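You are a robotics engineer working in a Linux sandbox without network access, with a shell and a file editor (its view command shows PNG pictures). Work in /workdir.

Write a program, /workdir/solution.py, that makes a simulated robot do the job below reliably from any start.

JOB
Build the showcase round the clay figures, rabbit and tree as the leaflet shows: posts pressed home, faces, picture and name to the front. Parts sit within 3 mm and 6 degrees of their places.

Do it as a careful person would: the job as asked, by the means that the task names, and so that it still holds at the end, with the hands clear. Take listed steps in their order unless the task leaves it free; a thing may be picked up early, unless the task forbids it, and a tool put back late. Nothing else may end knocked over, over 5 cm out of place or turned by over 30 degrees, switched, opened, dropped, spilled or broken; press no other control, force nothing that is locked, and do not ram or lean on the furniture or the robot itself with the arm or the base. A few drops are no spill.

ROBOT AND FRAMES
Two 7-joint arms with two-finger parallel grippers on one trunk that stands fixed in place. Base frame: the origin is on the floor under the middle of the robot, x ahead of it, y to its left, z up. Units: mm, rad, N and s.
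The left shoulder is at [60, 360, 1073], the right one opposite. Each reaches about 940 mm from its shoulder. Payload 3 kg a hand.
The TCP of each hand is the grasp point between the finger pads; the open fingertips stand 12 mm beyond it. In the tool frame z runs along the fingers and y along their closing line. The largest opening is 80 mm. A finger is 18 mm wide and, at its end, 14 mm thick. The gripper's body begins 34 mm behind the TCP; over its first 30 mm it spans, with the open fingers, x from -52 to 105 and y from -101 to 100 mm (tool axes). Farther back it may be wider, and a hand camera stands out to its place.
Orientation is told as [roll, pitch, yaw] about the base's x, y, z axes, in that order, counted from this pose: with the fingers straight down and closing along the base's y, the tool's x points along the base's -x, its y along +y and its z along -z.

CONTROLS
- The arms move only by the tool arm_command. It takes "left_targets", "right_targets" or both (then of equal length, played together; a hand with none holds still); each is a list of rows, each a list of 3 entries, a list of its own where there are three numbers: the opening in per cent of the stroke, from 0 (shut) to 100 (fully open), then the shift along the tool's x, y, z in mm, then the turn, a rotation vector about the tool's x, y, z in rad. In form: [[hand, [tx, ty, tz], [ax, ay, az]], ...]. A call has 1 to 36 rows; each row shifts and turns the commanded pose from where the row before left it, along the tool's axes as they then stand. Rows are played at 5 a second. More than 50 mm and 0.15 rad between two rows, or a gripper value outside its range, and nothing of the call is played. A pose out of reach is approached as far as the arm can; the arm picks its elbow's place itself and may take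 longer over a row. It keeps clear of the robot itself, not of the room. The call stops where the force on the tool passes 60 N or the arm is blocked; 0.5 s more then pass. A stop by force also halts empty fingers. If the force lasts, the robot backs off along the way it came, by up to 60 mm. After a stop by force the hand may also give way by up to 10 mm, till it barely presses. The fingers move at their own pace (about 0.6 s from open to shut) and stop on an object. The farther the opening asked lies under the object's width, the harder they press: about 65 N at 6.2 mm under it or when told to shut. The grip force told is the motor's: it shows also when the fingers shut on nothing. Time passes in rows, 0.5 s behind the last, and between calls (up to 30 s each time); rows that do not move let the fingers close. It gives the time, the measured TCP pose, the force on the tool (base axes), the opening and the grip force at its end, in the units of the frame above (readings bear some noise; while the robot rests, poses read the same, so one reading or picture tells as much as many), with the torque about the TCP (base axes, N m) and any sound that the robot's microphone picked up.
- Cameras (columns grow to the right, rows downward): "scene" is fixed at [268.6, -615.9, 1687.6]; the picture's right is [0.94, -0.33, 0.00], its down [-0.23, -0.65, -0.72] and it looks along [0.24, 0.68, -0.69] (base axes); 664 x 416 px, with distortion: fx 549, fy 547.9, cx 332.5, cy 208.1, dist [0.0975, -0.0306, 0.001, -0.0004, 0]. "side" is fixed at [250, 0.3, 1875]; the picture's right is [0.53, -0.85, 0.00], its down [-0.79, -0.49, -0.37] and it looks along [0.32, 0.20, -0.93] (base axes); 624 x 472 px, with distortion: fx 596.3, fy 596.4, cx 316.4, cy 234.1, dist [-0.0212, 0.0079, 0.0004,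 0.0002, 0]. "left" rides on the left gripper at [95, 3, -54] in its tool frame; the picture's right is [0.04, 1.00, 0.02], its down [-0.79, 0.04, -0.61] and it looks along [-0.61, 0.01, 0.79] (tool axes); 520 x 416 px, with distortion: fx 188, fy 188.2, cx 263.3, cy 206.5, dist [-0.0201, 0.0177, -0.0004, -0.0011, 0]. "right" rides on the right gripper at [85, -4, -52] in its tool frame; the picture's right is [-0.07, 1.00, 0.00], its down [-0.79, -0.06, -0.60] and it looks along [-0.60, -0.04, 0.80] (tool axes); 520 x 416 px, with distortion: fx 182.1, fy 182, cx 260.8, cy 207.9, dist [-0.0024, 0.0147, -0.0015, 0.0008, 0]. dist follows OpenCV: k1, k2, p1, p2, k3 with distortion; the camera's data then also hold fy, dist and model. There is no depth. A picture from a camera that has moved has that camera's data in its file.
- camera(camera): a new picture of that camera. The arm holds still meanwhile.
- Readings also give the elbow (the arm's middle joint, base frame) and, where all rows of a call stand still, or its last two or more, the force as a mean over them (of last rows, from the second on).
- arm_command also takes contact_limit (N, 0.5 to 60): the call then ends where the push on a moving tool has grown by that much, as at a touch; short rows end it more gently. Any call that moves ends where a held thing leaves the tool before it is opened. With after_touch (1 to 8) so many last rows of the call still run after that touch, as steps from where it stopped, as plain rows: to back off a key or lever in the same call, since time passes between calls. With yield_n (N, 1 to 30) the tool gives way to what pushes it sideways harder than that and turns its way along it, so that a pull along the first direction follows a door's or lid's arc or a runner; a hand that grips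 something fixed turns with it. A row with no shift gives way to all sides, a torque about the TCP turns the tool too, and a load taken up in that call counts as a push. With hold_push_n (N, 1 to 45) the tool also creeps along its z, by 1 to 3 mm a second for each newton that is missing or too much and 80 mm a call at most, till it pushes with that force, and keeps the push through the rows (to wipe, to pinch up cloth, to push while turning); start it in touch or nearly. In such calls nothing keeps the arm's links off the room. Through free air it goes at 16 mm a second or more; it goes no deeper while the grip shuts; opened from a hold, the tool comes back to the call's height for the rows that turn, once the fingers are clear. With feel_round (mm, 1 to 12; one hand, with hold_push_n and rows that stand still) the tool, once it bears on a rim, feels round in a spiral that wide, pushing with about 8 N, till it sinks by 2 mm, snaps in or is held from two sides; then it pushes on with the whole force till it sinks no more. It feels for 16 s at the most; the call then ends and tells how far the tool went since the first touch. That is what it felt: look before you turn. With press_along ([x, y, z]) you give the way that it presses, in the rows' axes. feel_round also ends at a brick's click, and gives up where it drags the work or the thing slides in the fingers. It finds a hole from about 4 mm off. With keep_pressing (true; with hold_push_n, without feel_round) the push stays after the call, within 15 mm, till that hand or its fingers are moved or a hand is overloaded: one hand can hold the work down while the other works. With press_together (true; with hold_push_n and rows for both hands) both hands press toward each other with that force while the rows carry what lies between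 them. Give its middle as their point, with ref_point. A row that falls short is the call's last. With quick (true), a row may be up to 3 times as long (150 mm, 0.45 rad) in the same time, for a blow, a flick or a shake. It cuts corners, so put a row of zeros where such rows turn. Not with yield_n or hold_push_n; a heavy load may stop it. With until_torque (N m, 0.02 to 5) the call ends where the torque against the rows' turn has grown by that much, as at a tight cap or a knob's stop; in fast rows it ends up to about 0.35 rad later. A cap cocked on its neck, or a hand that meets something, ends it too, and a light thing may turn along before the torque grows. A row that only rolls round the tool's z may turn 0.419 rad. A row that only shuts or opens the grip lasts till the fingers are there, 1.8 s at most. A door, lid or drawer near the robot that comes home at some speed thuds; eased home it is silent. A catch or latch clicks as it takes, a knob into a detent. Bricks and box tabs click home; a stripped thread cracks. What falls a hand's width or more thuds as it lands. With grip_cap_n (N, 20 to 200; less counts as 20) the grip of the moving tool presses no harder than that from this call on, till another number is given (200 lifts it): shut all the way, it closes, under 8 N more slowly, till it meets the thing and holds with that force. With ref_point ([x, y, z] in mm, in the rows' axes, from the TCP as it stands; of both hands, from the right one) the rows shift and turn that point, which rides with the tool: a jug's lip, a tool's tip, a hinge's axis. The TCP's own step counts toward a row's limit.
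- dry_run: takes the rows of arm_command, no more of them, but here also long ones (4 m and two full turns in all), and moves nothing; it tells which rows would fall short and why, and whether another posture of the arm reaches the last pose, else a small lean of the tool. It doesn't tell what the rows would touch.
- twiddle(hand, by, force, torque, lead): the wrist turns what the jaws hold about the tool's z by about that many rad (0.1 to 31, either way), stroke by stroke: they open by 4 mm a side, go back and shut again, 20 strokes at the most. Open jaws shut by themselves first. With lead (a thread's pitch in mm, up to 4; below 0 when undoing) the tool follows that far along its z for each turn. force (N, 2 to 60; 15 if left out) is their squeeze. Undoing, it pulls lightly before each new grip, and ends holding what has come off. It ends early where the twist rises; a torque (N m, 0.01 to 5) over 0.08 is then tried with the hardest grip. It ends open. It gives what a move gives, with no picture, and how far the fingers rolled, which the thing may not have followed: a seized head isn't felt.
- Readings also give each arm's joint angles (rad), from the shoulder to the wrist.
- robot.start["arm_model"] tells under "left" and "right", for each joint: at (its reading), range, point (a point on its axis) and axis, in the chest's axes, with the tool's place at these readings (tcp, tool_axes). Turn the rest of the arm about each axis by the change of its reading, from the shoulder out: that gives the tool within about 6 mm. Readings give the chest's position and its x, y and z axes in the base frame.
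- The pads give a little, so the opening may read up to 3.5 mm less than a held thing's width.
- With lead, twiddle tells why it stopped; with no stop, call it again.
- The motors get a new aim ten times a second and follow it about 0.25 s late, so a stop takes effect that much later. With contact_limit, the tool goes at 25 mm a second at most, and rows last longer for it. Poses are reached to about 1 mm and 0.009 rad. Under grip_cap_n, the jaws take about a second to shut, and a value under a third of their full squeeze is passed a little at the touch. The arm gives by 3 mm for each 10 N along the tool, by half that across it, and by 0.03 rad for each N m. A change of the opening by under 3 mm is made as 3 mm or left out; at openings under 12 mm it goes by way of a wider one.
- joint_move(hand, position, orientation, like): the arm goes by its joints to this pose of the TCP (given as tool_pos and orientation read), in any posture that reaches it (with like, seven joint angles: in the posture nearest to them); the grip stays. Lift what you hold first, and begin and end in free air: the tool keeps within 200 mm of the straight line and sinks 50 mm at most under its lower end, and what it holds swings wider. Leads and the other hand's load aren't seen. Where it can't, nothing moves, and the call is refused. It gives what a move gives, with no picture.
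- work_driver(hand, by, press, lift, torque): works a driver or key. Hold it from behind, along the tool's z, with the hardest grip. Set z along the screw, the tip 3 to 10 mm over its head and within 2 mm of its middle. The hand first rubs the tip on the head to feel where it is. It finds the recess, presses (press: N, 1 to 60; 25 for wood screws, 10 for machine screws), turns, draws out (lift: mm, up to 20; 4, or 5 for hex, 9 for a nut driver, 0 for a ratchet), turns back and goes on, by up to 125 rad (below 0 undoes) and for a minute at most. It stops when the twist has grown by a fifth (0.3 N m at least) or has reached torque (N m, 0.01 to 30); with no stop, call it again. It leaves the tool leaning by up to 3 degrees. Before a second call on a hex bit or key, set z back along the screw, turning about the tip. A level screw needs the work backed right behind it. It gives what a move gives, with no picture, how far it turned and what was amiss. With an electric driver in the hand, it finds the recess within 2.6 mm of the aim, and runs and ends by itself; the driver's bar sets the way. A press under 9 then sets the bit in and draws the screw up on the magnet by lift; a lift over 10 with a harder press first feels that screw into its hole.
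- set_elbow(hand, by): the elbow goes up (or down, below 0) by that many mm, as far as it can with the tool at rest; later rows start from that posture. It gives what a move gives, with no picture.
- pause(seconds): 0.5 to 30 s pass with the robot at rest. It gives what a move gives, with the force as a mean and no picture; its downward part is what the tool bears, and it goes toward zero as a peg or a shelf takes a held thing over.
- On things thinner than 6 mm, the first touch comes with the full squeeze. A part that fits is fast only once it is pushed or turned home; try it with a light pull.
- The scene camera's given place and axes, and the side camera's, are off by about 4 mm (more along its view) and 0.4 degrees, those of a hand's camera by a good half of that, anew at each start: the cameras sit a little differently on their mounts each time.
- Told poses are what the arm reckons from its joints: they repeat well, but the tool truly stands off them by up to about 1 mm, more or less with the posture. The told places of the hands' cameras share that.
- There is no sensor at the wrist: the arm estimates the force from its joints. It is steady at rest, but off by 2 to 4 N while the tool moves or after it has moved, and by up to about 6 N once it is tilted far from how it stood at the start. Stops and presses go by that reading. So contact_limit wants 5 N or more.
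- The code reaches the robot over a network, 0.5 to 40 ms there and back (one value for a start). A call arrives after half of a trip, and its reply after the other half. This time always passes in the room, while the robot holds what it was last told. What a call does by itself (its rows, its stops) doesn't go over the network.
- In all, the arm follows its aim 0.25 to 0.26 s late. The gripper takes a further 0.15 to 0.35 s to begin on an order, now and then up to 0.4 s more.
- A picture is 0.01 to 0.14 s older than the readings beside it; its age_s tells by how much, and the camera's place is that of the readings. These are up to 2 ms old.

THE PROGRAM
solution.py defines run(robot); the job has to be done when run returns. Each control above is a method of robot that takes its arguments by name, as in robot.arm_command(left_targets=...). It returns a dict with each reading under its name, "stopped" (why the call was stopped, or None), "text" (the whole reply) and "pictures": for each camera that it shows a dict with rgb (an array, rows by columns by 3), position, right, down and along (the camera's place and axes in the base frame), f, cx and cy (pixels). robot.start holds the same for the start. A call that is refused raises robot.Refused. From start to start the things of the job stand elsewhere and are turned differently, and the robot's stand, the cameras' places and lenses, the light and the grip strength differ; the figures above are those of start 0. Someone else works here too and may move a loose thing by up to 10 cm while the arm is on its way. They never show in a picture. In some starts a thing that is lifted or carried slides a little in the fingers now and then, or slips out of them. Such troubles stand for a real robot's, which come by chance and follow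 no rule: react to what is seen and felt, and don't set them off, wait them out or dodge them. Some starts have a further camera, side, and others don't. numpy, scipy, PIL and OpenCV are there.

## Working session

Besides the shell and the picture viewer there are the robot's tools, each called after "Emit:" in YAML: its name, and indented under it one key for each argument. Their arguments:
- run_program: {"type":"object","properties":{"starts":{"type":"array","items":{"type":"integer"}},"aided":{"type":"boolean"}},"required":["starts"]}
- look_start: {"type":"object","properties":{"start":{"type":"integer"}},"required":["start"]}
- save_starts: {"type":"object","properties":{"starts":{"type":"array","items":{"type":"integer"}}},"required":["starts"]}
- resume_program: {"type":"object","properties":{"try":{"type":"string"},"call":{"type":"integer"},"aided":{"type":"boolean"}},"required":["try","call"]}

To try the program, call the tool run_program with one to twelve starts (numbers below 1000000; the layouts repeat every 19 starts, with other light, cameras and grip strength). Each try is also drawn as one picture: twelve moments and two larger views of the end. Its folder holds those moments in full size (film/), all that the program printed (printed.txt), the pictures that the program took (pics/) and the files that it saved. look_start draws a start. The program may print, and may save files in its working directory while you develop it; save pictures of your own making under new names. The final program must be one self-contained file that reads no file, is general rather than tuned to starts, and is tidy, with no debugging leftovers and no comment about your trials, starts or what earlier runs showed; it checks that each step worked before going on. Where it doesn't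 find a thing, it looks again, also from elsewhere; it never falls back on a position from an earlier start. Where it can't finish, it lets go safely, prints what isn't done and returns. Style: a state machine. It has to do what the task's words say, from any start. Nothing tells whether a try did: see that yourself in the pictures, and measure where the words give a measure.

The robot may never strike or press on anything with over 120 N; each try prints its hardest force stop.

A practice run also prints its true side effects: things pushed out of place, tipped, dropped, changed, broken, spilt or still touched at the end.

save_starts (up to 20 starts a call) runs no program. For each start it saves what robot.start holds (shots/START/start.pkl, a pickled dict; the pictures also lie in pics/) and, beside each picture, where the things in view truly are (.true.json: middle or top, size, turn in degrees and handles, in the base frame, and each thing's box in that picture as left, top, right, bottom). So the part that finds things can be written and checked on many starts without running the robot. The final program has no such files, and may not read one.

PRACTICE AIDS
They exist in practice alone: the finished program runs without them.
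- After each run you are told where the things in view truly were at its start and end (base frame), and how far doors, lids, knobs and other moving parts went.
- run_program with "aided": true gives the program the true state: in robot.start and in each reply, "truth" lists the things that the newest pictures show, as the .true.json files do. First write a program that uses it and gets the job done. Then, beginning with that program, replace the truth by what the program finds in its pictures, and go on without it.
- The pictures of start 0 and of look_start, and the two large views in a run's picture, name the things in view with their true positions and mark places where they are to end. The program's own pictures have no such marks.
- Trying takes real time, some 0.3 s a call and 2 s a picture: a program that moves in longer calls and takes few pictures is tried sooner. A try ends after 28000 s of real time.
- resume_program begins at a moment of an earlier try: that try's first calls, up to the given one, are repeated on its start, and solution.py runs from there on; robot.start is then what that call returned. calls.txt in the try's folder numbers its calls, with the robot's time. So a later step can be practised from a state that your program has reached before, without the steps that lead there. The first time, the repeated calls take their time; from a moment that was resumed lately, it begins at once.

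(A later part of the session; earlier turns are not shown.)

```bash
cd /workdir && cat src/20_arm.py src/30_plinth.py
```

```text
# ---------------------------------------------------------------- arms

# A pose is [x, y, z, yaw, lean_x, lean_y]: the tool is turned about the vertical by yaw,
# which is not wrapped, and then leant by a level rotation vector.

FINGERS_DOWN = np.diag([-1.0, 1.0, -1.0])
UP = np.array([0.0, 0.0, 1.0])
STROKE = 80.0


class Trouble(Exception):
    """A step did not work out."""


def axes_of(pose):
    return turn([pose[4], pose[5], 0]) @ turn_z(pose[3]) @ FINGERS_DOWN


def lean_toward(direction):
    """The level rotation vector that turns the vertical into this direction."""
    pivot = np.cross(UP, direction)
    return unit(pivot) * math.atan2(np.linalg.norm(pivot), direction[2])


def pose_of(place, axes, near_yaw=0.0):
    lean = lean_toward(-axes[:, 2])
    rest = turn(-lean) @ axes @ FINGERS_DOWN
    return np.r_[place, near_yaw + wrap(math.atan2(rest[1, 0], rest[0, 0]) - near_yaw), lean[:2]]


def frame_of(pose):
    return Frame(pose[:3], axes_of(pose))


def shifted(pose, shift):
    return np.r_[pose[:3] + shift, pose[3:]]


def at_height(pose, z):
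    return np.r_[pose[:2], z, pose[3:]]


def nearest_on(path, pose):
    """The pose on the path that lies nearest to the given one."""
    weights = np.array([1, 1, 1, 100, 100, 100])
    starts, ways = np.array(path[:-1]) * weights, np.diff(path, axis=0) * weights
    shares = np.sum((pose * weights - starts) * ways, 1) / np.maximum(np.sum(ways ** 2, 1), 1e-9)
    nearest = starts + np.clip(shares, 0, 1)[:, None] * ways
    return nearest[np.argmin(np.linalg.norm(nearest - pose * weights, axis=1))] / weights


def corners(low, high):
    return np.array(list(itertools.product(*zip(low, high))), float)


def finger_edges(opening):
    """The edges of the pads that the hand's own camera sees, in the tool's axes."""
    rows = []
    for s in (-1, 1):
        inner, back, outer = (s * (opening / 2 + d) for d in (0, 9.37, 14.28))
        rows += [line((8.8, back, -5.4), (8.8, back, 9.75), 8, (0, -s, 0), 0.15),
                 line((8.8, inner, 9.75), (8.8, back, 9.75), 5, (0, 0, -1), 0.25),
                 line((-8.8, inner, -5.4), (-8.8, back, -5.4), 5, (1, 0, 0), 0.25),
                 line((8.8, outer, -5.4), (8.8, outer, 9.75), 5, trim=0.15)]
    return np.vstack(rows)


class Arm:
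    """One arm with its gripper and camera."""

    def __init__(self, robot, side):
        self.robot, self.side = robot, side
        self.sign = 1 if side == "left" else -1
        model = robot.start["arm_model"][side]
        joints = np.array(model["point"], float)
        self.shoulder = joints[0] + robot.start["chest position"]
        self.span = np.linalg.norm(joints[3] - joints[0]) + np.linalg.norm(joints[4] - joints[3])
        to_wrist = np.array(model["tool_axes"]) @ (joints[4] - model["tcp"])
        self.wrist_back, self.wrist_aside = -to_wrist[2], math.hypot(*to_wrist[:2])
        self.pose, self.heard = np.zeros(6), ""
        self.take(robot.start)
        self.aim = self.pose.copy()
        self.asked = min(self.opening, STROKE)
        self.fix, self.board = np.zeros(6), None
        self.mounts, self.tones = [], []
        self.rest = np.array([380.0, self.sign * 470.0, self.shoulder[2] - 20, 0, 0, 0])

    def take(self, reply):
        def read(name):
            return np.array(reply[f"{self.side}_{name}"], float)

        roll, pitch, yaw = read("orientation")
        axes = turn_z(yaw) @ turn([0, pitch, 0]) @ turn([roll, 0, 0]) @ FINGERS_DOWN
        self.pose = pose_of(read("tool_pos"), axes, self.pose[3])
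        self.force, self.torque = read("contact_force"), read("torque")
        self.opening = float(read("opening"))
        self.heard += str(reply.get("heard") or "")
        self.reply = reply

    def slack(self, pose):
        """How far the arm is from being fully stretched at this pose."""
        back = -axes_of(pose)[:, 2]
        way = self.shoulder - pose[:3] - self.wrist_back * back
        along = way @ back
        return self.span - math.hypot(along, np.linalg.norm(way - along * back) - self.wrist_aside)

    def easy_yaw(self, place):
        """The yaw at which the last joint is in the middle of its range."""
        way = place[:2] - self.shoulder[:2]
        return math.atan2(way[1], way[0]) - self.sign * math.pi / 4

    def holding(self, held, frame):
        """The pose at which a thing that is held so has this frame on the board."""
        tool = self.board.carry(frame).carry(held.inverse())
        return pose_of(tool.origin, tool.axes, self.easy_yaw(tool.origin))

    def within_reach(self, pose, slack=22.0):
        """The pose, leant toward the shoulder no more than it takes to reach it."""
        pose = np.array(pose, float)
        step = 0.03 * np.cross(UP, unit((self.shoulder - pose[:3]) * [1, 1, 0]))[:2]
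        for _ in range(18):
            if self.slack(pose) < slack:
                pose[4:] += step
        while self.slack(pose) < slack:
            pose[:2] += 5 * unit(self.shoulder[:2] - pose[:2])
        return pose

    def play(self, path, **options):
        """Sends the poses as rows, one each; returns why the arm stopped early, if it did."""
        for first in range(0, len(path), 36):
            rows, last, part = [], self.aim, path[first:first + 36]
            for pose in part:
                axes = axes_of(last)
                rows.append([100 * self.asked / STROKE, (axes.T @ (pose[:3] - last[:3])).tolist(),
                             cv2.Rodrigues(axes.T @ axes_of(pose))[0].ravel().tolist()])
                last = pose
            reply = self.robot.arm_command(**{f"{self.side}_targets": rows}, **options)
            self.pose[3] = (self.aim[3] + last[3]) / 2
            self.take(reply)
            self.aim = nearest_on([self.aim, *part], self.pose) if reply["stopped"] else np.array(last, float)
            if reply["stopped"]:
                return reply["stopped"]
        return None

    def path(self, *poses, step=40.0, eased=True):
        rows, last = [], self.aim
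        for pose in poses:
            way = np.asarray(pose, float) - last
            size = max(np.linalg.norm(way[:3]) / step, (abs(way[3]) + np.linalg.norm(way[4:])) / 0.14)
            count = max(1, math.ceil(size))
            shares = np.r_[0.4, np.ones(count), 0.4] if eased and count > 1 else np.ones(count)
            rows += [last + way * t for t in np.cumsum(shares) / shares.sum()]
            last = rows[-1]
        return rows

    def move(self, *poses, step=40.0, settle=0):
        """Goes through free air along the poses and stands still for some rows."""
        rows = self.path(*poses, step=step)
        stopped = self.play(rows + [rows[-1]] * settle)
        miss = self.pose - rows[-1]
        if stopped or np.linalg.norm(miss[:3]) > 6 or np.linalg.norm(miss[3:]) > 0.06:
            self.aim = self.pose.copy()
            raise Trouble(f"the {self.side} arm did not get there ({stopped or 'it fell short'})")
        self.aim += 0.3 * miss

    def feel(self, pose, limit=7.0, step=5.0):
        """Goes toward the pose; tells whether it met something, which it did if a second go gets no farther."""
        for go in range(6):
            before = self.pose[:3].copy()
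            if not self.play(self.path(pose, step=step, eased=False) + [pose], contact_limit=limit):
                return False
            if go and np.linalg.norm(self.pose[:3] - before) < 1.0:
                break
            step = min(step, 2.5)
        return True

    def grip(self, opening, force=None):
        self.asked = float(np.clip(opening, 0, STROKE))
        self.play([self.aim] * 2, **({} if force is None else {"grip_cap_n": force}))

    def look(self):
        """A picture of the hand's camera, with the fingers masked and the tool's pose beside it."""
        shot = Shot(self.robot.camera(camera=self.side)["pictures"][self.side], self.fix)
        self.mounts.append(shot.told_axes @ np.c_[axes_of(self.pose), self.pose[:3] - shot.told_place])
        mount = np.mean(self.mounts, 0)
        u, _, vt = np.linalg.svd(shot.told_axes.T @ mount[:, :3])
        shot.tool = Frame(shot.told_place + shot.told_axes.T @ mount[:, 3], u @ vt)
        self.tones.append(shot.rgb.mean((0, 1)))
        shot.opening, shot.tone = self.opening, np.mean(self.tones[:2], 0)
        half = self.opening / 2
        for s in (-1, 1):
            pad = corners((-10, half - 2, -8), (10, half + 17, 12))
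            shank = np.vstack([corners((-11, half + 4, -6), (11, half + 18, -6)),
                               corners((-12, half + 9, -38), (12, half + 29, -21))])
            for body in (pad, shank):
                shot = shot.without(shot.tool.to_base(body * [1, s, 1]))
        return shot.without(shot.tool.to_base(corners((-20, -100, -60), (22, 100, -33))))


# ---------------------------------------------------------------- the plinth

# The kit's drawing, in mm at scale 1. The board's frame has its origin under the plinth's middle,
# x to the right as seen from the front, y to the back and z up.

PLINTH_TOP = 22.0
HOLES = [(-75, 60), (75, 60), (-75, -40), (75, -40)]
SLOT = (0, -62)
SEATS = {"pink figure": (-42, 2), "purple figure": (0, 2), "rabbit": (44, -13), "tree": (44, 32)}
PLINTH_EDGES = np.vstack(
    [oblong(x, y, PLINTH_TOP, 8.5, 8.5, (3, 3), 1, 0.3) for x, y in HOLES]
    + [oblong(*SLOT, PLINTH_TOP, 60.9, 4.55, (10, 0), 1, 0.1), oblong(*SLOT, PLINTH_TOP, 60.9, 4.55, (0, 2), 1, 0.45)]
    + [ring(x, y, PLINTH_TOP, 16.5, 16, 1) for x, y in SEATS.values()])


def plan_view(shot, frame, xs, ys, z):
    """The picture as it would look from above on a level plane, and where it shows that plane."""
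    x, y = np.meshgrid(xs, ys)
    pixels = shot.project(frame.to_base(np.stack([x, y, np.full(x.shape, z)], -1)))
    return shot.sample(pixels), shot.shows(pixels)


def dark_spots(view, valid, size):
    """How much darker than its surroundings each small spot of the view is."""
    light = np.log(np.maximum(view.mean(2), 0) + 12)
    disc = cv2.getStructuringElement(cv2.MORPH_ELLIPSE, (size, size))
    depth = cv2.morphologyEx(light, cv2.MORPH_BLACKHAT, disc) * valid
    return cv2.GaussianBlur(np.minimum(depth, 0.8).astype(np.float32), (0, 0), 1.0)


def slid(image, shift):
    """The image read at each pixel plus the shift."""
    matrix = np.array([[1, 0, shift[0]], [0, 1, shift[1]]], float)
    return cv2.warpAffine(image, matrix, image.shape[::-1], flags=cv2.INTER_LINEAR | cv2.WARP_INVERSE_MAP)


def spot_plinth(shot, z, middle, span):
    """Searches a level plane for the pattern of four holes and a slot: score, holes' pixels and middle."""
    cell = 2.0
    xs, ys = (np.arange(m - s, m + s, cell) for m, s in zip(middle, span))
    spots = dark_spots(*plan_view(shot, LEVEL, xs, ys, z), 9)
    marks = np.array(HOLES + [(x, SLOT[1]) for x in (-22, 0, 22)], float)
    plain = np.array([(-75, 10), (75, 10), (-35, 60), (0, 60), (-35, -40), (0, -40), (35, -45), (-55, -62), (55, -62)])
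    best = (-1.0, None)
    for yaw in np.radians(np.arange(-120, -59, 2.0)):
        for scale in np.arange(0.84, 1.15, 0.03):
            form = scale * turn_z(yaw)[:2, :2]
            layers = np.array([slid(spots, form @ mark / cell) for mark in marks])
            clutter = np.mean([slid(spots, form @ mark / cell) for mark in plain], 0)
            score = (layers.mean(0) + layers.min(0)) / 2 - clutter
            row, column = np.unravel_index(np.argmax(score), score.shape)
            if score[row, column] > best[0]:
                best = (float(score[row, column]), marks[:4] @ form.T + (xs[column], ys[row]))
    return best[0], shot.project(np.c_[best[1], np.full(4, z)]), best[1].mean(0)


def board_from_sightings(sightings):
    """The board's frame from the holes' pixels in two or more pictures."""
    holes = []
    for index in range(4):
        normal, target = np.zeros((3, 3)), np.zeros(3)
        for shot, pixels in sightings:
            ray = shot.rays(pixels[index])[0]
            across = np.eye(3) - np.outer(ray, ray)
            normal, target = normal + across, target + across @ shot.place
        holes.append(np.linalg.solve(normal, target))
    holes = np.array(holes)
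    seen, drawn = holes[:, :2] @ [1, 1j], np.array(HOLES) @ [1, 1j]
    form = np.vdot(drawn - drawn.mean(), seen) / np.sum(np.abs(drawn - drawn.mean()) ** 2)
    origin = seen.mean() - form * drawn.mean()
    return Frame((origin.real, origin.imag, holes[:, 2].mean() - PLINTH_TOP * abs(form)),
                 turn_z(np.angle(form)), abs(form))


def camera_shift(shots):
    """A first fix for a hand's camera: the shift that best lays the drawn fingers on the seen ones."""
    across = np.arange(-7, 7.1, 0.5)
    shifts = np.array(list(itertools.product(across, across, np.arange(-10, 10.1, 1.0))))
    score = 0
    for shot in shots:
        shot.correct(np.zeros(6))
        edges = shot.tool.edges(finger_edges(shot.opening))
        light = np.log(cv2.GaussianBlur(shot.rgb.mean(2), (0, 0), 0.7) + 10)
        points = edges[:, :3] - (shifts @ shot.axes)[:, None]
        outside, inside = (shot.sample(shot.project(points + s * edges[:, 6:9]), light) for s in (-0.9, 0.9))
        score = score + np.clip(outside - inside, -0.2, 0.5).mean(1)
    return np.r_[shifts[np.argmax(score)], 0, 0, 0]


def calibrate(shots, board, fix, reaches):
    """Fits the board's frame and the camera's seat on the hand to the plinth's and the fingers' edges."""
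    def board_at(x):
        top = board.child((x[0], x[1], PLINTH_TOP + x[2]), x[3], x[4:6])
        return Frame(top.origin, top.axes, x[6]).child((0, 0, -PLINTH_TOP))

    def model(x, shot):
        shot.correct(x[7:])
        return np.vstack([board_at(x).edges(PLINTH_EDGES), shot.tool.edges(finger_edges(shot.opening))])

    def visible(x, shot, edges):
        return shot.shows(shot.project(edges[:, :3])) | (np.arange(len(edges)) >= len(PLINTH_EDGES))

    board = Frame(board.origin, turn_z(board.yaw), board.scale)
    spread = [10, 10, 10, 0.05, 0.002, 0.002, 0.03, 4, 4, 8, 0.008, 0.008, 0.008]
    start = np.r_[np.zeros(6), board.scale, np.zeros(6)]
    fit = fit_edges(shots, model, np.r_[start[:7], fix], spread, reaches, visible=visible, prior=start)
    return board_at(fit.x), fit.x[7:], fit
```

```bash
cd /workdir && cat src/40_survey.py src/50_plan.py src/60_figures.py
```

```text
def sight_plinth(arm, guesses):
    """Looks down from above each guess in turn till two pictures agree on where the plinth is."""
    height = arm.rest[2] - 30
    plane = height - 250
    for guess in guesses:
        sightings = []
        for aside in (30, 110, -40):
            arm.move(arm.within_reach([min(guess[0] - 50, 620), guess[1] + arm.sign * aside, height, 0, 0, 0]), settle=2)
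            shot = arm.look()
            score, pixels, place = spot_plinth(shot, plane, guess, (220, 320))
            if score > 0.28:
                sightings.append((shot, pixels))
                guess = place
            if len(sightings) >= 2:
                board = board_from_sightings(sightings[-2:])
                if 0.8 < board.scale < 1.15:
                    yield board, [shot for shot, _ in sightings[-2:]]


def view_pose(arm, board, place, yaw, lean=0.0):
    """A pose with the TCP at a place of the board; yaw 0 looks to the back, lean makes the view flatter."""
    yaw += board.yaw + math.pi / 2
    return arm.within_reach(np.r_[board.to_base(place), yaw, lean * math.sin(yaw), -lean * math.cos(yaw)])


def survey(arm, guesses):
    """Finds the plinth with this hand's camera and learns how that camera sits on the hand."""
    for board, shots in sight_plinth(arm, guesses):
        board, fix, fit = calibrate(shots, board, camera_shift(shots), (6, 4, 2))
        if fit.share < 0.4:
            continue
        views = [((0, 10, 190), 0.0), ((0, 10, 135), 0.0), ((0, 0, 135), -1.3 * arm.sign), ((0, -25, 135), -2.5 * arm.sign)]
        for place, yaw in views:
            arm.fix = fix
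            arm.move(view_pose(arm, board, place, yaw), settle=3)
            shots.append(arm.look())
            board, fix, fit = calibrate(shots, board, fix, (5, 3, 2))
            if fit.share < 0.5:
                break
        else:
            arm.fix, arm.board = fix, board
            return fit
    raise Trouble("the plinth was not found")


# ---------------------------------------------------------------- room for the hand

# Solids are upright prisms with rounded corners in the board's frame:
# x, y, yaw, half width, half depth, radius of the corners and top.

TABLE = (0, 310, 0, 900, 500, 0, -12)
BOARD = (5, 32, 0, 290, 125, 0, 0)
PANE_RACK = (-195, 67, 0, 35, 80, 0, 15)
POST_RACK = (205, 135, 0, 85, 15, 0, 14)
HOLDER = (205, 75, 0, 20, 12, 0, 8)
PAD = (210, -30, 0, 50, 40, 0, 10)
GROUND = [TABLE, BOARD, PANE_RACK, POST_RACK, HOLDER, PAD]
STOCK = ([(-195, y + 2, 0, half, 1.5, 5, 101) for y, half in ((0, 42), (45, 42), (90, 67), (135, 67))]
         + [(x, 135, 0, 8, 8, 0, 122) for x in (135, 181, 227, 273)])
KEEP_OFF = [(-620, 360, 0, 300, 300, 0, 50), (650, 350, 0, 300, 300, 0, 50)]
LEAFLET_FOOT, LEAFLET_NORMAL = np.array([0, 193, -12]), np.array([0, -0.892, 0.451])

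# A grasp has the TCP at a point of the thing. At yaw 0 the fingers close along its x and the camera
# is on its -y side; pitch leans the hand toward the camera's side.
Grasp = namedtuple("Grasp", "point yaw pitch width opening cost")
Plan = namedtuple("Plan", "arm grasp source goal")


def box_points(low, high, step):
    """Points on the faces of a box."""
    sides = [np.linspace(a, b, max(2, math.ceil((b - a) / step) + 1)) for a, b in zip(low, high)]
    points = np.array(list(itertools.product(*sides)))
    return points[np.any((points == low) | (points == high), 1)]


FINGER_POINTS = np.vstack([box_points((-9, 0, -8), (9, 14.5, 12), 5), box_points((-10, 6, -16), (10, 21, -14), 5),
                           box_points((-11, 11, -34), (11, 27, -23), 6)])
BODY_POINTS = np.vstack([box_points((-21, -101, -70), (21, 101, -35), 12),
                         box_points((-32, -101, -110), (32, 101, -80), 30),
                         box_points((-53, -18, -83), (-30, 18, -45), 10),
                         box_points((80, -20, -60), (104, 20, -46), 10),
                         box_points((68, -20, -86), (116, 20, -60), 12),
                         box_points((-70, -70, -270), (70, 70, -112), 45)])


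def hand_points(opening):
    return np.vstack([(FINGER_POINTS + (0, opening / 2, 0)) * (1, s, 1) for s in (-1, 1)] + [BODY_POINTS])


def tips_over(floor, pitch, scale):
    """The height of a grasp at which the fingertips stay just over a floor."""
    return floor + (12 * math.cos(pitch) + 9 * abs(math.sin(pitch)) + 2) / scale


def held_by(grasp, scale):
    """The thing's frame in the tool's axes."""
    axes = (turn_z(grasp.yaw + math.pi / 2) @ turn([0, -grasp.pitch, 0]) @ FINGERS_DOWN).T
    return Frame(-scale * axes @ grasp.point, axes, scale)


def beside(points, solids):
    """For each solid and point, how far the point lies beside the solid as seen from above."""
    x, y, yaw, width, depth, radius, _ = np.array(solids, float).T[:, :, None]
    flat = (points[:, 0] - x + 1j * (points[:, 1] - y)) * np.exp(-1j * yaw)
    dx, dy = np.abs(flat.real) - width, np.abs(flat.imag) - depth
    return np.hypot(np.maximum(dx, 0), np.maximum(dy, 0)) + np.minimum(np.maximum(dx, dy), 0) - radius


def top_under(points, solids, margin=0.0):
    return np.max(np.where(beside(points, solids) < margin, np.array(solids)[:, 6:], TABLE[6]), 0)


def in_sight(points, eye, solids):
    steps = (points + np.arange(2, 150, 4)[:, None, None] * unit(eye - points)).reshape(-1, 3)
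    return np.all((top_under(steps, solids, -0.5) < steps[:, 2]).reshape(-1, len(points)), 0)


def gap_to(points, solids):
    """The least distance from the points to the solids; heights are better known and count double."""
    aside, above = beside(points, solids), 2 * (points[:, 2] - np.array(solids)[:, 6:])
    return np.min(np.hypot(np.maximum(aside, 0), np.maximum(above, 0)) + np.minimum(np.maximum(aside, above), 0))


def clearance(arm, pose, opening, solids):
    """How near the hand comes to anything at this pose."""
    points = arm.board.to_local(frame_of(pose).to_base(hand_points(opening)))
    return arm.board.scale * min(gap_to(points, solids), np.min((points - LEAFLET_FOOT) @ LEAFLET_NORMAL) - 5)


def strain(arm, pose, opening, solids):
    """What speaks against this pose; infinite where the arm cannot take it and rise from it."""
    twist, lean = abs(pose[3] - arm.easy_yaw(pose)), np.linalg.norm(pose[4:])
    slack = min(arm.slack(pose), arm.slack(shifted(pose, 140 * UP)))
    if twist > 2.5 or slack < 10 or lean > 1.25:
        return math.inf
    room = clearance(arm, pose, opening, solids)
    if room < 1.5:
        return math.inf
    return 0.1 * twist + max(twist - 1.8, 0) + 1.5 * lean + max(35 - slack, 0) ** 2 / 150 + max(9 - room, 0) ** 2 / 12


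def choose_plan(arms, grasps, sources, goals, solids):
    """The plan with the least strain, or None. Sources and goals are frames, each with a cost."""
    def cost_at(arm, grasp, frame):
        return strain(arm, arm.holding(held_by(grasp, arm.board.scale), frame), grasp.opening, solids)

    picks = [(0.7 * rank + extra + grasp.cost + cost_at(arm, grasp, source), arm, grasp, source)
             for rank, arm in enumerate(arms) for grasp in grasps for extra, source in sources]
    least, best = math.inf, None
    for cost, arm, grasp, source in sorted(picks, key=lambda pick: pick[0]):
        for extra, goal in goals:
            if cost + extra < least:
                total = cost + extra + cost_at(arm, grasp, goal)
                if total < least:
                    least, best = total, Plan(arm, grasp, source, goal)
    return best


# ---------------------------------------------------------------- seeing the clay figures

# A figure is drawn, facing -y, as lumps of clay. A lump is an ellipsoid: colour, middle, radii, roll about y,
# and the heights between which it is cut off. A lump off the middle has a mirror twin.


def lump(colour, middle, radii, roll=0.0, low=0.0, high=99.0):
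    return [(colour, np.multiply(middle, (s, 1, 1)), turn([0, s * roll, 0]) / radii, low, high)
            for s in ((1, -1) if middle[0] else (1,))]


FOOT = lump("grass", (0, 0, 4), (15, 15, 500), high=8)


def doll(dress, hair):
    return (FOOT + lump("blue", (4.7, -1.7, 11.7), (4.2, 6.3, 12.2), high=20)
            + lump(dress, (0, 0, 22.3), (14.1, 14.1, 26.2), low=21.7)
            + lump("skin", (11.8, -2.1, 37.1), (2.1, 2.7, 8.7), -0.49)
            + lump("skin", (0, -0.3, 57.8), (13.2, 13.7, 12.7))
            + lump(hair, (0, 1.3, 59.4), (14.1, 12.9, 12.8))
            + lump(hair, (0, -3.3, 65.4), (10.8, 8.7, 5.7))
            + lump(hair, (11.1, -1.1, 56.8), (3.2, 5.5, 5.5), 0.12)
            + lump(hair, (0, 2, 74.9), (5.4, 5.4, 4.5))
            + lump("black", (5, -11.3, 58.4), (2, 2, 1.8)))


LUMPS = {
    "pink figure": doll("pink", "brown"),
    "purple figure": doll("purple", "yellow"),
    "rabbit": (FOOT + lump("white", (0, 0.3, 16.7), (9.5, 10.5, 10.1)) + lump("white", (0, -3.6, 30.2), (8, 7.5, 7.2))
               + lump("white", (4, -2.7, 42.1), (2.6, 2.2, 7.9), 0.17) + lump("black", (3.5, -10.2, 31.5), (1.1, 1, 1.3))
               + lump("pink", (0, -10.9, 28.7), (1.4, 1.4, 1))),
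    "tree": (FOOT + lump("brown", (0, 0, 14), (5.3, 5.3, 500), high=22)
             + lump("fir", (0, 0, 29.3), (19.8, 19.8, 17.4), low=21, high=42)
             + lump("fir", (0, 0, 43.4), (16.4, 16.4, 17.6), low=42, high=60)
             + lump("fir", (0, 0, 42.7), (13.4, 13.4, 41.4), low=60))}


# Each colour's tint against the room's mean, and how far its saturation, hue and brightness may stray.
COLOURS = {"grass": ((-0.4, -0.15, -0.6), (0.11, 0.08, 0.3)), "fir": ((-0.54, 0.0, -0.7), (0.11, 0.09, 0.28)),
           "pink": ((0.37, 0.07, -0.1), (0.09, 0.09, 0.3)), "purple": ((0.15, 0.45, -0.2), (0.12, 0.07, 0.3)),
           "brown": ((0.26, -0.24, -0.7), (0.11, 0.1, 0.25)), "yellow": ((0.07, -0.6, -0.08), (0.2, 0.07, 0.28)),
           "white": ((-0.06, 0.12, 0.12), (0.07, 0.04, 0.3)), "skin": ((0.11, -0.06, 0.02), (0.07, 0.08, 0.28)),
           "blue": ((-0.34, 0.4, -0.7), (0.16, 0.11, 0.3)), "black": ((0.0, 0.05, -0.9), (0.1, 0.1, 0.35))}


def tint(rgb):
    """Colours as red against green, blue against yellow and brightness, each as a logarithm."""
    mix = np.array([[1, -0.5, 1 / 3], [-1, -0.5, 1 / 3], [0, 1, 1 / 3]], np.float32)
    return np.log(np.maximum(rgb, 0) + 10) @ mix


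def likeness(shot, colour):
    """For each pixel, the log odds that it shows this colour rather than anything else in the picture."""
    if "tints" not in shot.maps:
        tints = tint(cv2.GaussianBlur(shot.rgb, (0, 0), 0.6)) - tint(shot.tone)
        cells = np.clip(tints / (0.04, 0.04, 0.1) + 30.5, 0, 60).astype(int)
        index = np.ravel_multi_index(tuple(cells.T), (61, 61, 61)).T
        counts = ndimage.gaussian_filter(np.bincount(index.ravel(), minlength=61 ** 3).reshape(61, 61, 61) / index.size, 1.1)
        shot.maps.update(tints=tints, density=np.maximum(counts.ravel()[index] / (0.04 * 0.04 * 0.1) - 1.5, 1.0))
    if colour not in shot.maps:
        mean, spread = np.array(COLOURS[colour])
        distance = np.sum(((shot.maps["tints"] - mean) @ turn_z(math.atan2(mean[1], mean[0])) / spread) ** 2, 2)
        odds = 0.08 / spread.prod() * (1 + distance / 8) ** -5.5 / shot.maps["density"]
        shot.maps[colour] = np.log(0.2 + odds / (1 + odds / 8)).astype(np.float32)
    return shot.maps[colour]


def cast(lumps, origin, rays):
    """How far along each ray it first meets the figure, and which lump that is (-1 for none)."""
    depth, which = np.full(len(rays), np.inf), np.full(len(rays), -1)
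    for index, (_, middle, form, low, high) in enumerate(lumps):
        start, ways = (origin - middle) @ form, rays @ form
        a, b = np.einsum("ij,ij->i", ways, ways), ways @ start
        square = b * b - a * (start @ start - 1)
        met = np.nonzero(square > 0)[0]
        root = np.sqrt(square[met])
        cuts = np.array([[low - origin[2]], [high - origin[2]]]) / (rays[met, 2] + 1e-12)
        near = np.maximum((-b[met] - root) / a[met], cuts.min(0))
        first = near < np.minimum(np.minimum((root - b[met]) / a[met], cuts.max(0)), depth[met])
        depth[met[first]], which[met[first]] = near[first], index
    return depth, which


def render(name, eye, cell):
    """The figure as it looks from the eye, on a grid: points on it, their distances and their lumps."""
    height = 50 if name == "rabbit" else 84
    middle = np.array([0, 0, height / 2])
    ahead = unit(middle - eye)
    right = unit(np.cross(ahead, UP))
    across, down = np.meshgrid(np.arange(-23, 23, cell), np.arange(-height / 2 - 9, height / 2 + 9, cell))
    rays = unit(middle - eye + np.outer(across, right) + np.outer(down, np.cross(ahead, right)))
    depth, which = cast(LUMPS[name], eye, rays)
    points = eye + rays * np.where(which < 0, np.linalg.norm(middle - eye), depth)[:, None]
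    return points.reshape(across.shape + (3,)), depth.reshape(across.shape), which.reshape(across.shape)


def figure_odds(name, frame, shot, shifts, cell):
    """How well the picture's colours agree with the figure at each shift from the frame, and how much of it shows."""
    points, _, which = render(name, frame.to_local(shot.place), cell)
    colours = np.array([part[0] for part in LUMPS[name]])[which]
    odds, shown = 0, 0
    for colour in set(colours[which >= 0]):
        pixels = shot.project(frame.to_base(points[(which >= 0) & (colours == colour)]) + shifts[:, None])
        seen = shot.shows(pixels)
        odds, shown = odds + np.sum(shot.sample(pixels, likeness(shot, colour)) * seen, 1), shown + seen.sum(1)
    return odds * cell ** 2, shown * cell ** 2


def figure_outline(name, eye):
    """The figure's edge model as it looks from the eye, in the figure's axes."""
    points, depth, which = render(name, eye, 0.3)
    colours = [part[0] for part in LUMPS[name]]
    label = np.array([colours.index(colour) for colour in colours] + [-1])[which]
    right, down = unit(points[0, 1] - points[0, 0]), unit(points[1, 0] - points[0, 0])
    rows = [np.zeros((0, 9))]
    for index in set(label[label >= 0]):
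        black = colours[index] == "black"
        inside = label == index
        slope_down, slope_right = np.gradient(cv2.GaussianBlur(inside.astype(np.float32), (0, 0), 2.0))
        for step in ((0, 1), (1, 0), (0, -1), (-1, 0)):
            front = inside & ~np.roll(inside, step, (0, 1)) & (black | (depth < np.roll(depth, step, (0, 1))))
            front &= (points[..., 2] > 5.5) & ((np.abs(slope_right) > np.abs(slope_down)) == (step[0] == 0))
            at = tuple(np.array(np.nonzero(front))[:, 1::2 if black else 6])
            inward = unit(np.outer(slope_right[at], right) + np.outer(slope_down[at], down))
            along = np.cross(inward, np.cross(right, down))
            rows.append(np.c_[points[at] - 0.15 * (step[0] * down + step[1] * right), along, inward * black])
    return np.vstack(rows)
```

```bash
cd /workdir && cat src/70_parts.py
```

```text
# ---------------------------------------------------------------- the things of the job

NO_SHIFT = np.zeros((1, 3))
PITCHES = np.arange(-6, 6) * 0.15

# Mixes of the colours: the picture as it is, and those in which glass and brass show dark.
PLAIN, GLASS, BRASS = None, (3, -3, 0), (0, -3, 3)


def spaced(reach, step):
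    count = int(reach / step)
    return np.arange(-count, count + 1) * step


def turns(count, full=2 * math.pi):
    return np.arange(count) * full / count


def level_shifts(reach, step):
    return np.array([(x, y, 0) for x in spaced(reach, step) for y in spaced(reach, step)])


def tilt_of(frame):
    return math.acos(np.clip(frame.axes[2, 2], -1, 1))


def stood_up(frame):
    return Frame(frame.origin, turn(-lean_toward(frame.axes[:, 2])) @ frame.axes, frame.scale)


class Thing:
    """How a thing looks and how it is handled. frame is where it was last seen, in the board's frame."""

    bulk = []  # upright prisms round it: half width, half depth, radius of the corners, top
    foot = 0.0  # how far it reaches under its origin
    nest = None  # the solid that it may stand in, and its origin's height there
    grid, blur = 4.0, 2.5  # a search's step in mm and the width of its edges in pixels
    sure = 0.4  # the score from which it counts as seen
    spread = (3, 3, 2, 0.01, 0.01, 0.1)  # how far a fit may shift and turn it
    play = (2, 0.3, 2, 0.004, 0.05, 0.004)  # how far it may shift and turn in the fingers, in the tool's axes
    side = "right"  # the half of the board where it is looked for first
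    sights = (0.3, -1.0)  # the left hand's yaws for a close look at it
    symmetry = 1  # in how many ways round it fits its place
    leeway = 5.0, 0.06  # how far it may seem shifted and turned from its place
    entry, give = 7.0, 3.0  # how deep it goes into its place, and how much of that may seem to be missing
    squeeze, push = 200.0, 7.0  # the forces with which it is held and set in
    sway = 0.0  # the lean in the fingers that need not be made good
    snaps, hides = False, True  # whether it clicks home, and whether it hides what is behind or under it
    guided = False  # whether it is surely in its place once it has gone all the way in

    def __init__(self, name, place=(0, 0, 0), yaw=0.0):
        self.name, self.home = name, LEVEL.child(place, yaw)
        self.frame, self.built = None, False

    @property
    def height(self):
        return self.bulk[-1][3]

    def hull(self):
        return np.vstack([box_points((-w - r, -d - r, -self.foot), (w + r, d + r, top), 20) for w, d, r, top in self.bulk])

    def solids(self, frame):
        tops = [frame.to_base((0, 0, top)) for *_, top in self.bulk]
        return [(*top[:2], frame.yaw, *shape[:3], top[2]) for top, shape in zip(tops, self.bulk)]

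    def edges(self, eye):
        """Its edge models as it looks from the eye, in its own axes, by the mix of colours in which they show."""
        raise NotImplementedError

    def grasps(self, scale):
        raise NotImplementedError

    def fits_hand(self, grasp, scale):
        return gap_to(held_by(grasp, scale).to_local(BODY_POINTS * (1, 0, 1)), self.solids(LEVEL)) > 5

    def stances(self):
        """The ways in which it may stand, in groups, the likelier first."""
        return [[LEVEL]]

    def sources(self):
        return [(0.0, stood_up(self.frame))]

    def goals(self, plinth):
        return [(0.0, plinth.carry(self.home).child((0, 0, 0), yaw)) for yaw in turns(self.symmetry)]

    def at_home(self, plinth, lenience):
        off = plinth.carry(self.home).sees(self.frame)
        turned = max(abs(wrap(off.yaw, 2 * math.pi / self.symmetry)), tilt_of(off))
        return np.linalg.norm(off.origin) < self.leeway[0] and turned < self.leeway[1] + lenience

    def views(self, frame, shots):
        return {shot.filtered(mix): rows for shot in shots for mix, rows in self.edges(frame.to_local(shot.place)).items()}

    def edge_score(self, frame, shots, shifts=NO_SHIFT, coarse=False):
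        votes, count = np.sum([edge_votes(shot, frame.edges(rows), shifts, self.blur if coarse else 1.3)
                               for shot, rows in self.views(frame, shots).items()], 0)
        return votes / (count + 12)

    def score(self, frame, shots, shifts=NO_SHIFT, coarse=False):
        """How well the shots show it at each shift from the frame."""
        return self.edge_score(frame, shots, shifts, coarse)

    def best_of(self, frames, shots, shifts, coarse=False, judge=None):
        scores = np.array([(judge or self.score)(frame, shots, shifts, coarse) for frame in frames])
        which, where = np.unravel_index(np.argmax(scores), scores.shape)
        return scores[which, where], frames[which].shifted(shifts[where])

    def fit(self, frame, shots, spread, about=None, reaches=(4, 3, 2)):
        """The frame that lays its edges on those in the shots."""
        about, change = about or frame.child((0, 0, self.height / 2)), np.zeros(6)
        for reach in reaches:
            views = self.views(frame.nudged(about, change), shots)
            change = fit_edges(list(views), lambda x, shot: frame.nudged(about, x).edges(views[shot]),
                               change, spread, (reach,), prior=np.zeros(6)).x
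        return frame.nudged(about, change)

    def measure(self, frame, shots):
        """Its exact frame from a rough one, both in the base frame, with the score."""
        turned = [frame.child((0, 0, 0), yaw) for yaw in (-0.06, 0, 0.06)]
        frame = self.fit(self.best_of(turned, shots, level_shifts(6, 1.5))[1], shots, self.spread)
        return self.score(frame, shots)[0], frame

    def measure_held(self, held, shot):
        """Its frame in the tool's axes; it is taken to have slid only where that fits the picture clearly better."""
        frame = shot.tool.carry(held)
        swung = [frame.nudged(shot.tool, np.array([0, 0, 0, 0, swing, 0])) for swing in spaced(0.2, 0.025)]
        slid = self.best_of(swung, [shot], np.outer(np.arange(-4, 32), -UP), judge=self.edge_score)[1]
        fits = [self.fit(start, [shot], self.play, shot.tool, (5, 3, 2)) for start in (frame, slid)]
        scores = [self.edge_score(fit, [shot])[0] for fit in fits]
        return max(scores), shot.tool.sees(fits[int(scores[1] > scores[0] + 0.06)])

    def search(self, board, shots, near, reach, taken):
        """Where the shots show it within reach of a place, as frames on the board, the clearest first."""
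        tile = level_shifts(21, self.grid)
        for stances in self.stances():
            peaks, found = [], []
            for middle in level_shifts(reach, 40) + (*near[:2], 0):
                places = middle + tile
                places[:, 2] = top_under(places, GROUND) + self.foot
                if self.nest:
                    places[beside(places, self.nest[:1])[0] < 0, 2] = self.nest[1]
                places = places[np.all(beside(places, KEEP_OFF + taken) > 4, 0) & (np.abs(places[:, 1]) < 185)]
                if len(places):
                    peaks.append(self.best_of([board.child(middle).carry(stance) for stance in stances], shots,
                                              board.to_base(places) - board.to_base(middle), coarse=True))
            peaks.sort(key=lambda peak: -peak[0])
            exact = [self.measure(frame, shots) for score, frame in peaks[:8] if score > 0.7 * peaks[0][0]]
            for score, frame in sorted(exact, key=lambda peak: -peak[0]):
                if score > 0.6 * self.sure and all(np.linalg.norm(frame.origin - other) > 25 for other in found):
                    found.append(frame.origin)
                    yield board.sees(frame)


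class Figure(Thing):
    side, entry, squeeze, push, sway, sure = "left", 5.0, 20.0, 6.0, 0.15, 0.35
    spread, play = (3, 3, 0.3, 0.002, 0.002, 0.15), (1.5, 1, 1, 0.05, 0.08, 0.04)
    sights, leeway = (0.5, -0.3, -1.3, -2.5), (2.8, 0.06)
    head = None  # where it is gripped, and its width there

    def __init__(self, name):
        super().__init__(name, (*SEATS[name], PLINTH_TOP - self.entry))

    def edges(self, eye):
        return {PLAIN: figure_outline(self.name, eye)}

    def score(self, frame, shots, shifts=NO_SHIFT, coarse=False):
        odds, shown = np.sum([figure_odds(self.name, frame, shot, shifts, 4.0 if coarse else 1.2) for shot in shots], 0)
        return odds / (shown + (600 if coarse else 200))

    def measure(self, frame, shots):
        frame = self.best_of([frame], shots, level_shifts(10, 2), coarse=True)[1]
        turned = [frame.child((0, 0, 0), yaw) for yaw in turns(24 // self.symmetry)]
        frame = self.fit(self.best_of(turned, shots, level_shifts(4, 1))[1], shots, self.spread)
        return self.score(frame, shots)[0], frame

    def grasps(self, scale):
        point, width = self.head
        return [Grasp(point, yaw, pitch, width * scale, width * scale + 10, 0.0) for yaw in turns(24) for pitch in PITCHES]

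    def goals(self, plinth):
        """Where there is no room to seat it facing the front, it is seated as nearly so as can be, and taken anew."""
        seat = plinth.carry(self.home)
        return super().goals(plinth) + [(6 + abs(wrap(yaw)), seat.child((0, 0, 0), yaw)) for yaw in turns(12)[1:]]


class Doll(Figure):
    bulk = [(0, 0, 16, 45), (0, 0, 14, 66), (0, 0, 10, 72), (0, 0, 6, 80)]
    head = (0, 0.5, 61), 26.5


class Rabbit(Figure):
    bulk = [(0, 0, 15, 8), (0, 0, 12, 36), (0, 0, 8, 50)]

    def grasps(self, scale):
        """It sits steadiest when taken by the sides of its body; by its head or from front to back it may turn."""
        return [Grasp((0, y, tips_over(floor, pitch, scale)), yaw, pitch, width * scale, width * scale + 10,
                      cost + 2.5 * abs(math.sin(yaw)))
                for y, floor, width, cost in ((0.3, 7.5, 20.0, 0.0), (-3.6, 22.0, 15.5, 4.0))
                for yaw in turns(24) for pitch in PITCHES]


class Tree(Figure):
    bulk = [(0, 0, 20, 36), (0, 0, 17, 52), (0, 0, 12, 70), (0, 0, 9, 78), (0, 0, 5, 85)]
    head = (0, 0, 60), 30.5
    symmetry, sights, leeway = 24, Thing.sights, (2.8, 0.14)


class Post(Thing):
    """Its origin is at its shoulder, over the tenon."""

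    bulk = [(8, 8, 0, 100), (0, 0, 3, 108)]
    foot, nest, entry, symmetry, push, snaps = 10.0, (POST_RACK, 14), 10.0, 4, 15.0, True
    grid, blur, sure, leeway = 1.5, 1.3, 0.5, (9.0, 0.3)

    @staticmethod
    def edges(eye):
        rows = []
        for yaw in turns(4):
            side = LEVEL.child((0, 0, 0), yaw)
            x, y, _ = side.to_local(eye)
            face = [line((2 * s, -8, 100), (8 * s, -8, 100), 2, trim=0.35) for s in (-1, 1)]
            for s in (-1, 1):
                if -y - 8 > 0.4 * abs(x):
                    face += [line((2 * s, -8, 0), (2 * s, -8, 100), 12, (-s, 0, 0), 0.04),
                             line((2 * s, -8, 0), (8 * s, -8, 0), 2, trim=0.4)]
                if y < -8 and s * x < 8:
                    face.append(line((8 * s, -8, 0), (8 * s, -8, 100), 12, trim=0.04))
            rows.append(side.edges(np.vstack(face)))
        return {PLAIN: np.vstack(rows)}

    def stances(self):
        return [[LEVEL], [LEVEL.child((0, 0, 0), yaw) for yaw in (-0.5, 0.5)]]

    def grasps(self, scale):
        return [Grasp((0, 0, 78), yaw, pitch, 16 * scale, 16 * scale + 12, 0.0) for yaw in turns(4) for pitch in PITCHES]


class Slab(Thing):
    """A flat part that stands on its edge, with its length along x and its front, if it has one, toward -y."""

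    sights = (0.4, -0.3, -1.2)

    def outline(self, eye):
        length, thickness, _, height = self.bulk[0]
        rows = box_outline((2 * length, 2 * thickness, height), eye, height / 14)
        return rows[(rows[:, 2] > 0.1) | (np.abs(rows[:, 0]) > length - 9)]

    def faces(self, frame, shots, reach, heights):
        """For each shot that shows a face well: 1 for the front or -1 for the back, and its tints at the heights."""
        x, z = np.meshgrid(np.linspace(-reach, reach, 40), heights)
        for shot in shots:
            way = unit(frame.to_local(shot.place) - (0, 0, z.mean()))[1]
            pixels = shot.project(frame.to_base(np.stack([x, np.full(x.shape, np.sign(way) * self.bulk[0][1]), z], -1)))
            if abs(way) > 0.25 and shot.shows(pixels).all():
                yield -np.sign(way), tint(shot.sample(pixels)) - tint(shot.tone)

    def frontness(self, frame, shots):
        """Above zero where the shots say that the frame has it the right way round."""
        return 0.0

    def measure(self, frame, shots):
        score, frame = super().measure(frame, shots)
        return score, frame.child((0, 0, 0), math.pi * (self.frontness(frame, shots) < 0))


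class Pane(Slab):
    nest, side, entry, symmetry, sure = (PANE_RACK, 3), "left", 100.0, 2, 0.3
    spread, give = (3, 3, 1, 0.06, 0.003, 0.05), 16.0
    hides, guided = False, True

    def __init__(self, name, length, place, yaw=0.0):
        super().__init__(name, (*place, PLINTH_TOP), yaw)
        self.bulk = [(length / 2, 1.5, 0, 98)]

    def edges(self, eye):
        return {GLASS: self.outline(eye)}

    def stances(self):
        return [[LEVEL.child((0, 0, 0), 0, (lean, 0)) for lean in (-0.07, 0, 0.07)],
                [LEVEL.child((0, 0, 0), yaw) for yaw in turns(30, math.pi)]]

    def blueness(self, frame, shots):
        sky = [np.median(face[..., 1] - face[..., 0]) for _, face in self.faces(frame, shots, 40, (42, 50))]
        return min(sky, default=0.0)

    def measure(self, frame, shots):
        """It scores nothing where a pane of the other length fits better, or where it is painted and should not be."""
        score, frame = super().measure(frame, shots)
        other = Pane("other pane", 230 - 2 * self.bulk[0][0], (0, 0))
        rival = other.best_of([frame], shots, np.outer(spaced(25, 25), frame.axes[:, 0]) * frame.scale)[0]
        return score * (score > rival and (self.blueness(frame, shots) > 0.3) == self.hides), frame

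    def measure_held(self, held, shot):
        """The hand's camera sees it only edge on."""
        return 0.0, held

    def sources(self):
        """It has some play in the rack; fingers that lean farther than that right it as it comes out."""
        def leant(lean):
            play = np.clip(lean, -0.07, 0.07)
            top = stood_up(self.frame).child((0, 0, 0), 0, (play, 0)).child((0, 0, 90), 0, (lean - play, 0))
            return top.child((0, 0, -90))

        return [(12 * abs(lean), leant(lean)) for lean in spaced(0.29, 0.07)]

    def goals(self, plinth):
        """Where the posts are in the fingers' way, it is left to slide the last bit."""
        return [(short / 2, goal.shifted(short * UP)) for _, goal in super().goals(plinth) for short in (0, 6, 12)]

    def grasps(self, scale):
        return [Grasp((x, 0, 90), yaw, pitch, 3.0, 17.0, abs(x) / 25) for x in spaced(self.bulk[0][0] - 20, 12.5)
                for yaw in (-math.pi / 2, math.pi / 2) for pitch in PITCHES]


class Backdrop(Pane):
    hides, symmetry = True, 1

    def frontness(self, frame, shots):
        """The front has a yellow sun in its blue; the back is plain."""
        return sum(side * (np.ptp(face[..., 1].mean(0)) - 0.35) for side, face in self.faces(frame, shots, 55, (74, 77, 80)))


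class Lid(Thing):
    bulk = [(85, 60, 0, 6), (0, 0, 11, 25)]
    entry, symmetry, grid, blur, hides = 8.0, 2, 6.0, 4.0, False
    play = (2, 0.5, 1, 0.01, 0.03, 0.05)
    nest = ((*PAD[:5], 30, 0), PAD[6])

    def edges(self, eye):
        knob = ring(0, 0, 24.5, 10.8, 30, 1)
        knob[knob[:, :2] @ eye[:2] > 10.8 ** 2, 2] = 14.5
        holes = [ring(x, y - 10, 6, 2.85, 6) for x, y in HOLES]
        return {PLAIN: np.vstack([oblong(0, 0, 6, 170, 120, (12, 9)), *holes]), BRASS: knob}

    def stances(self):
        return [[LEVEL.child((0, 0, 0), yaw) for yaw in turns(30, math.pi)]]

    def grasps(self, scale):
        return [Grasp((0, 0, 22), yaw, pitch, 21 * scale, 40.0, 2 * abs(math.sin(yaw)))
                for yaw in turns(24) for pitch in spaced(0.3, 0.15)]


class Plate(Slab):
    bulk = [(30, 2, 0, 26)]
    nest, grid, blur = (HOLDER, 3), 3.0, 2.0
    sights = (0.0, -1.2, -2.9)

    def edges(self, eye):
        return {BRASS: self.outline(eye)}

    def stances(self):
        return [[LEVEL.child((0, 0, 0), yaw) for yaw in turns(18, math.pi)]]

    def frontness(self, frame, shots):
        """The name makes a band of the front darker than its rims."""
        weights = np.array([0.5, -0.25, -0.25, -0.25, -0.25, 0.5])
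        faces = self.faces(frame, shots, 22, (9.5, 14, 15, 16, 17, 22.5))
        return sum(side * (weights @ face[..., 2].mean(1) - 0.04) for side, face in faces)

    def grasps(self, scale):
        return [Grasp((0, y, tips_over(self.entry + 0.5, pitch, scale)), yaw, pitch, 60 * scale, 60 * scale + 14, abs(y) / 4)
                for y in (0, -3) for yaw in turns(2) for pitch in PITCHES]

    def goals(self, plinth):
        """The hand can only set it in from the front, so it may have to be turned and stood on the pad first."""
        stand = LEVEL.child((PAD[0] + 5, PAD[1] - 15, PAD[6]))
        return super().goals(plinth) + [(15 + abs(yaw), stand.child((0, 0, 0), yaw)) for yaw in spaced(0.6, 0.2)]


class Plinth(Thing):
    bulk = [(90, 75, 0, PLINTH_TOP)]
    spread, grid, blur, sure = (3, 3, 0.5, 0.002, 0.002, 0.03), 2.0, 1.5, 0.3

    def __init__(self, parts):
        super().__init__("plinth")
        self.parts, self.frame = parts, LEVEL

    def edges(self, eye):
        """Its holes, as far as they are still open and in sight, and the posts that stand in it."""
        built = [part for part in self.parts if part.built]
        solids = [TABLE] + [solid for part in built for solid in part.solids(part.home)]
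        posts = [part.home.edges(part.edges(part.home.to_local(eye))[PLAIN]) for part in built if isinstance(part, Post)]
        rows = np.vstack([PLINTH_EDGES[top_under(PLINTH_EDGES, solids, 2.5) < 0], *posts])
        opaque = [solid for part in built if part.hides for solid in part.solids(part.home)]
        return {PLAIN: rows[in_sight(rows[:, :3], eye, [TABLE] + opaque)]}

    def measure(self, frame, shots):
        """It is taken to have slid far only where that fits the pictures clearly better."""
        near, far = self.fit(frame, shots, self.spread), super().measure(frame, shots)
        score = self.score(near, shots)[0]
        return far if far[0] > score + 0.1 else (score, near)

    def stances(self):
        return [[LEVEL.child((0, 0, 0), self.frame.yaw + yaw) for yaw in spaced(reach, 0.04)] for reach in (0.05, 0.5)]


def leaflet():
    """The parts, step by step."""
    return [[Rabbit("rabbit"), Tree("tree")],
            [Doll("pink figure"), Doll("purple figure")],
            [Post("post", (*hole, PLINTH_TOP)) for hole in HOLES],
            [Backdrop("backdrop", 140, (0, 60))],
            [Pane("narrow pane", 90, (x, 10), math.pi / 2) for x in (75, -75)],
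            [Pane("wide pane", 140, (0, -40))],
            [Lid("lid", (0, 10, PLINTH_TOP + 100))],
            [Plate("name plate", (*SLOT, PLINTH_TOP - Plate.entry))]]
```

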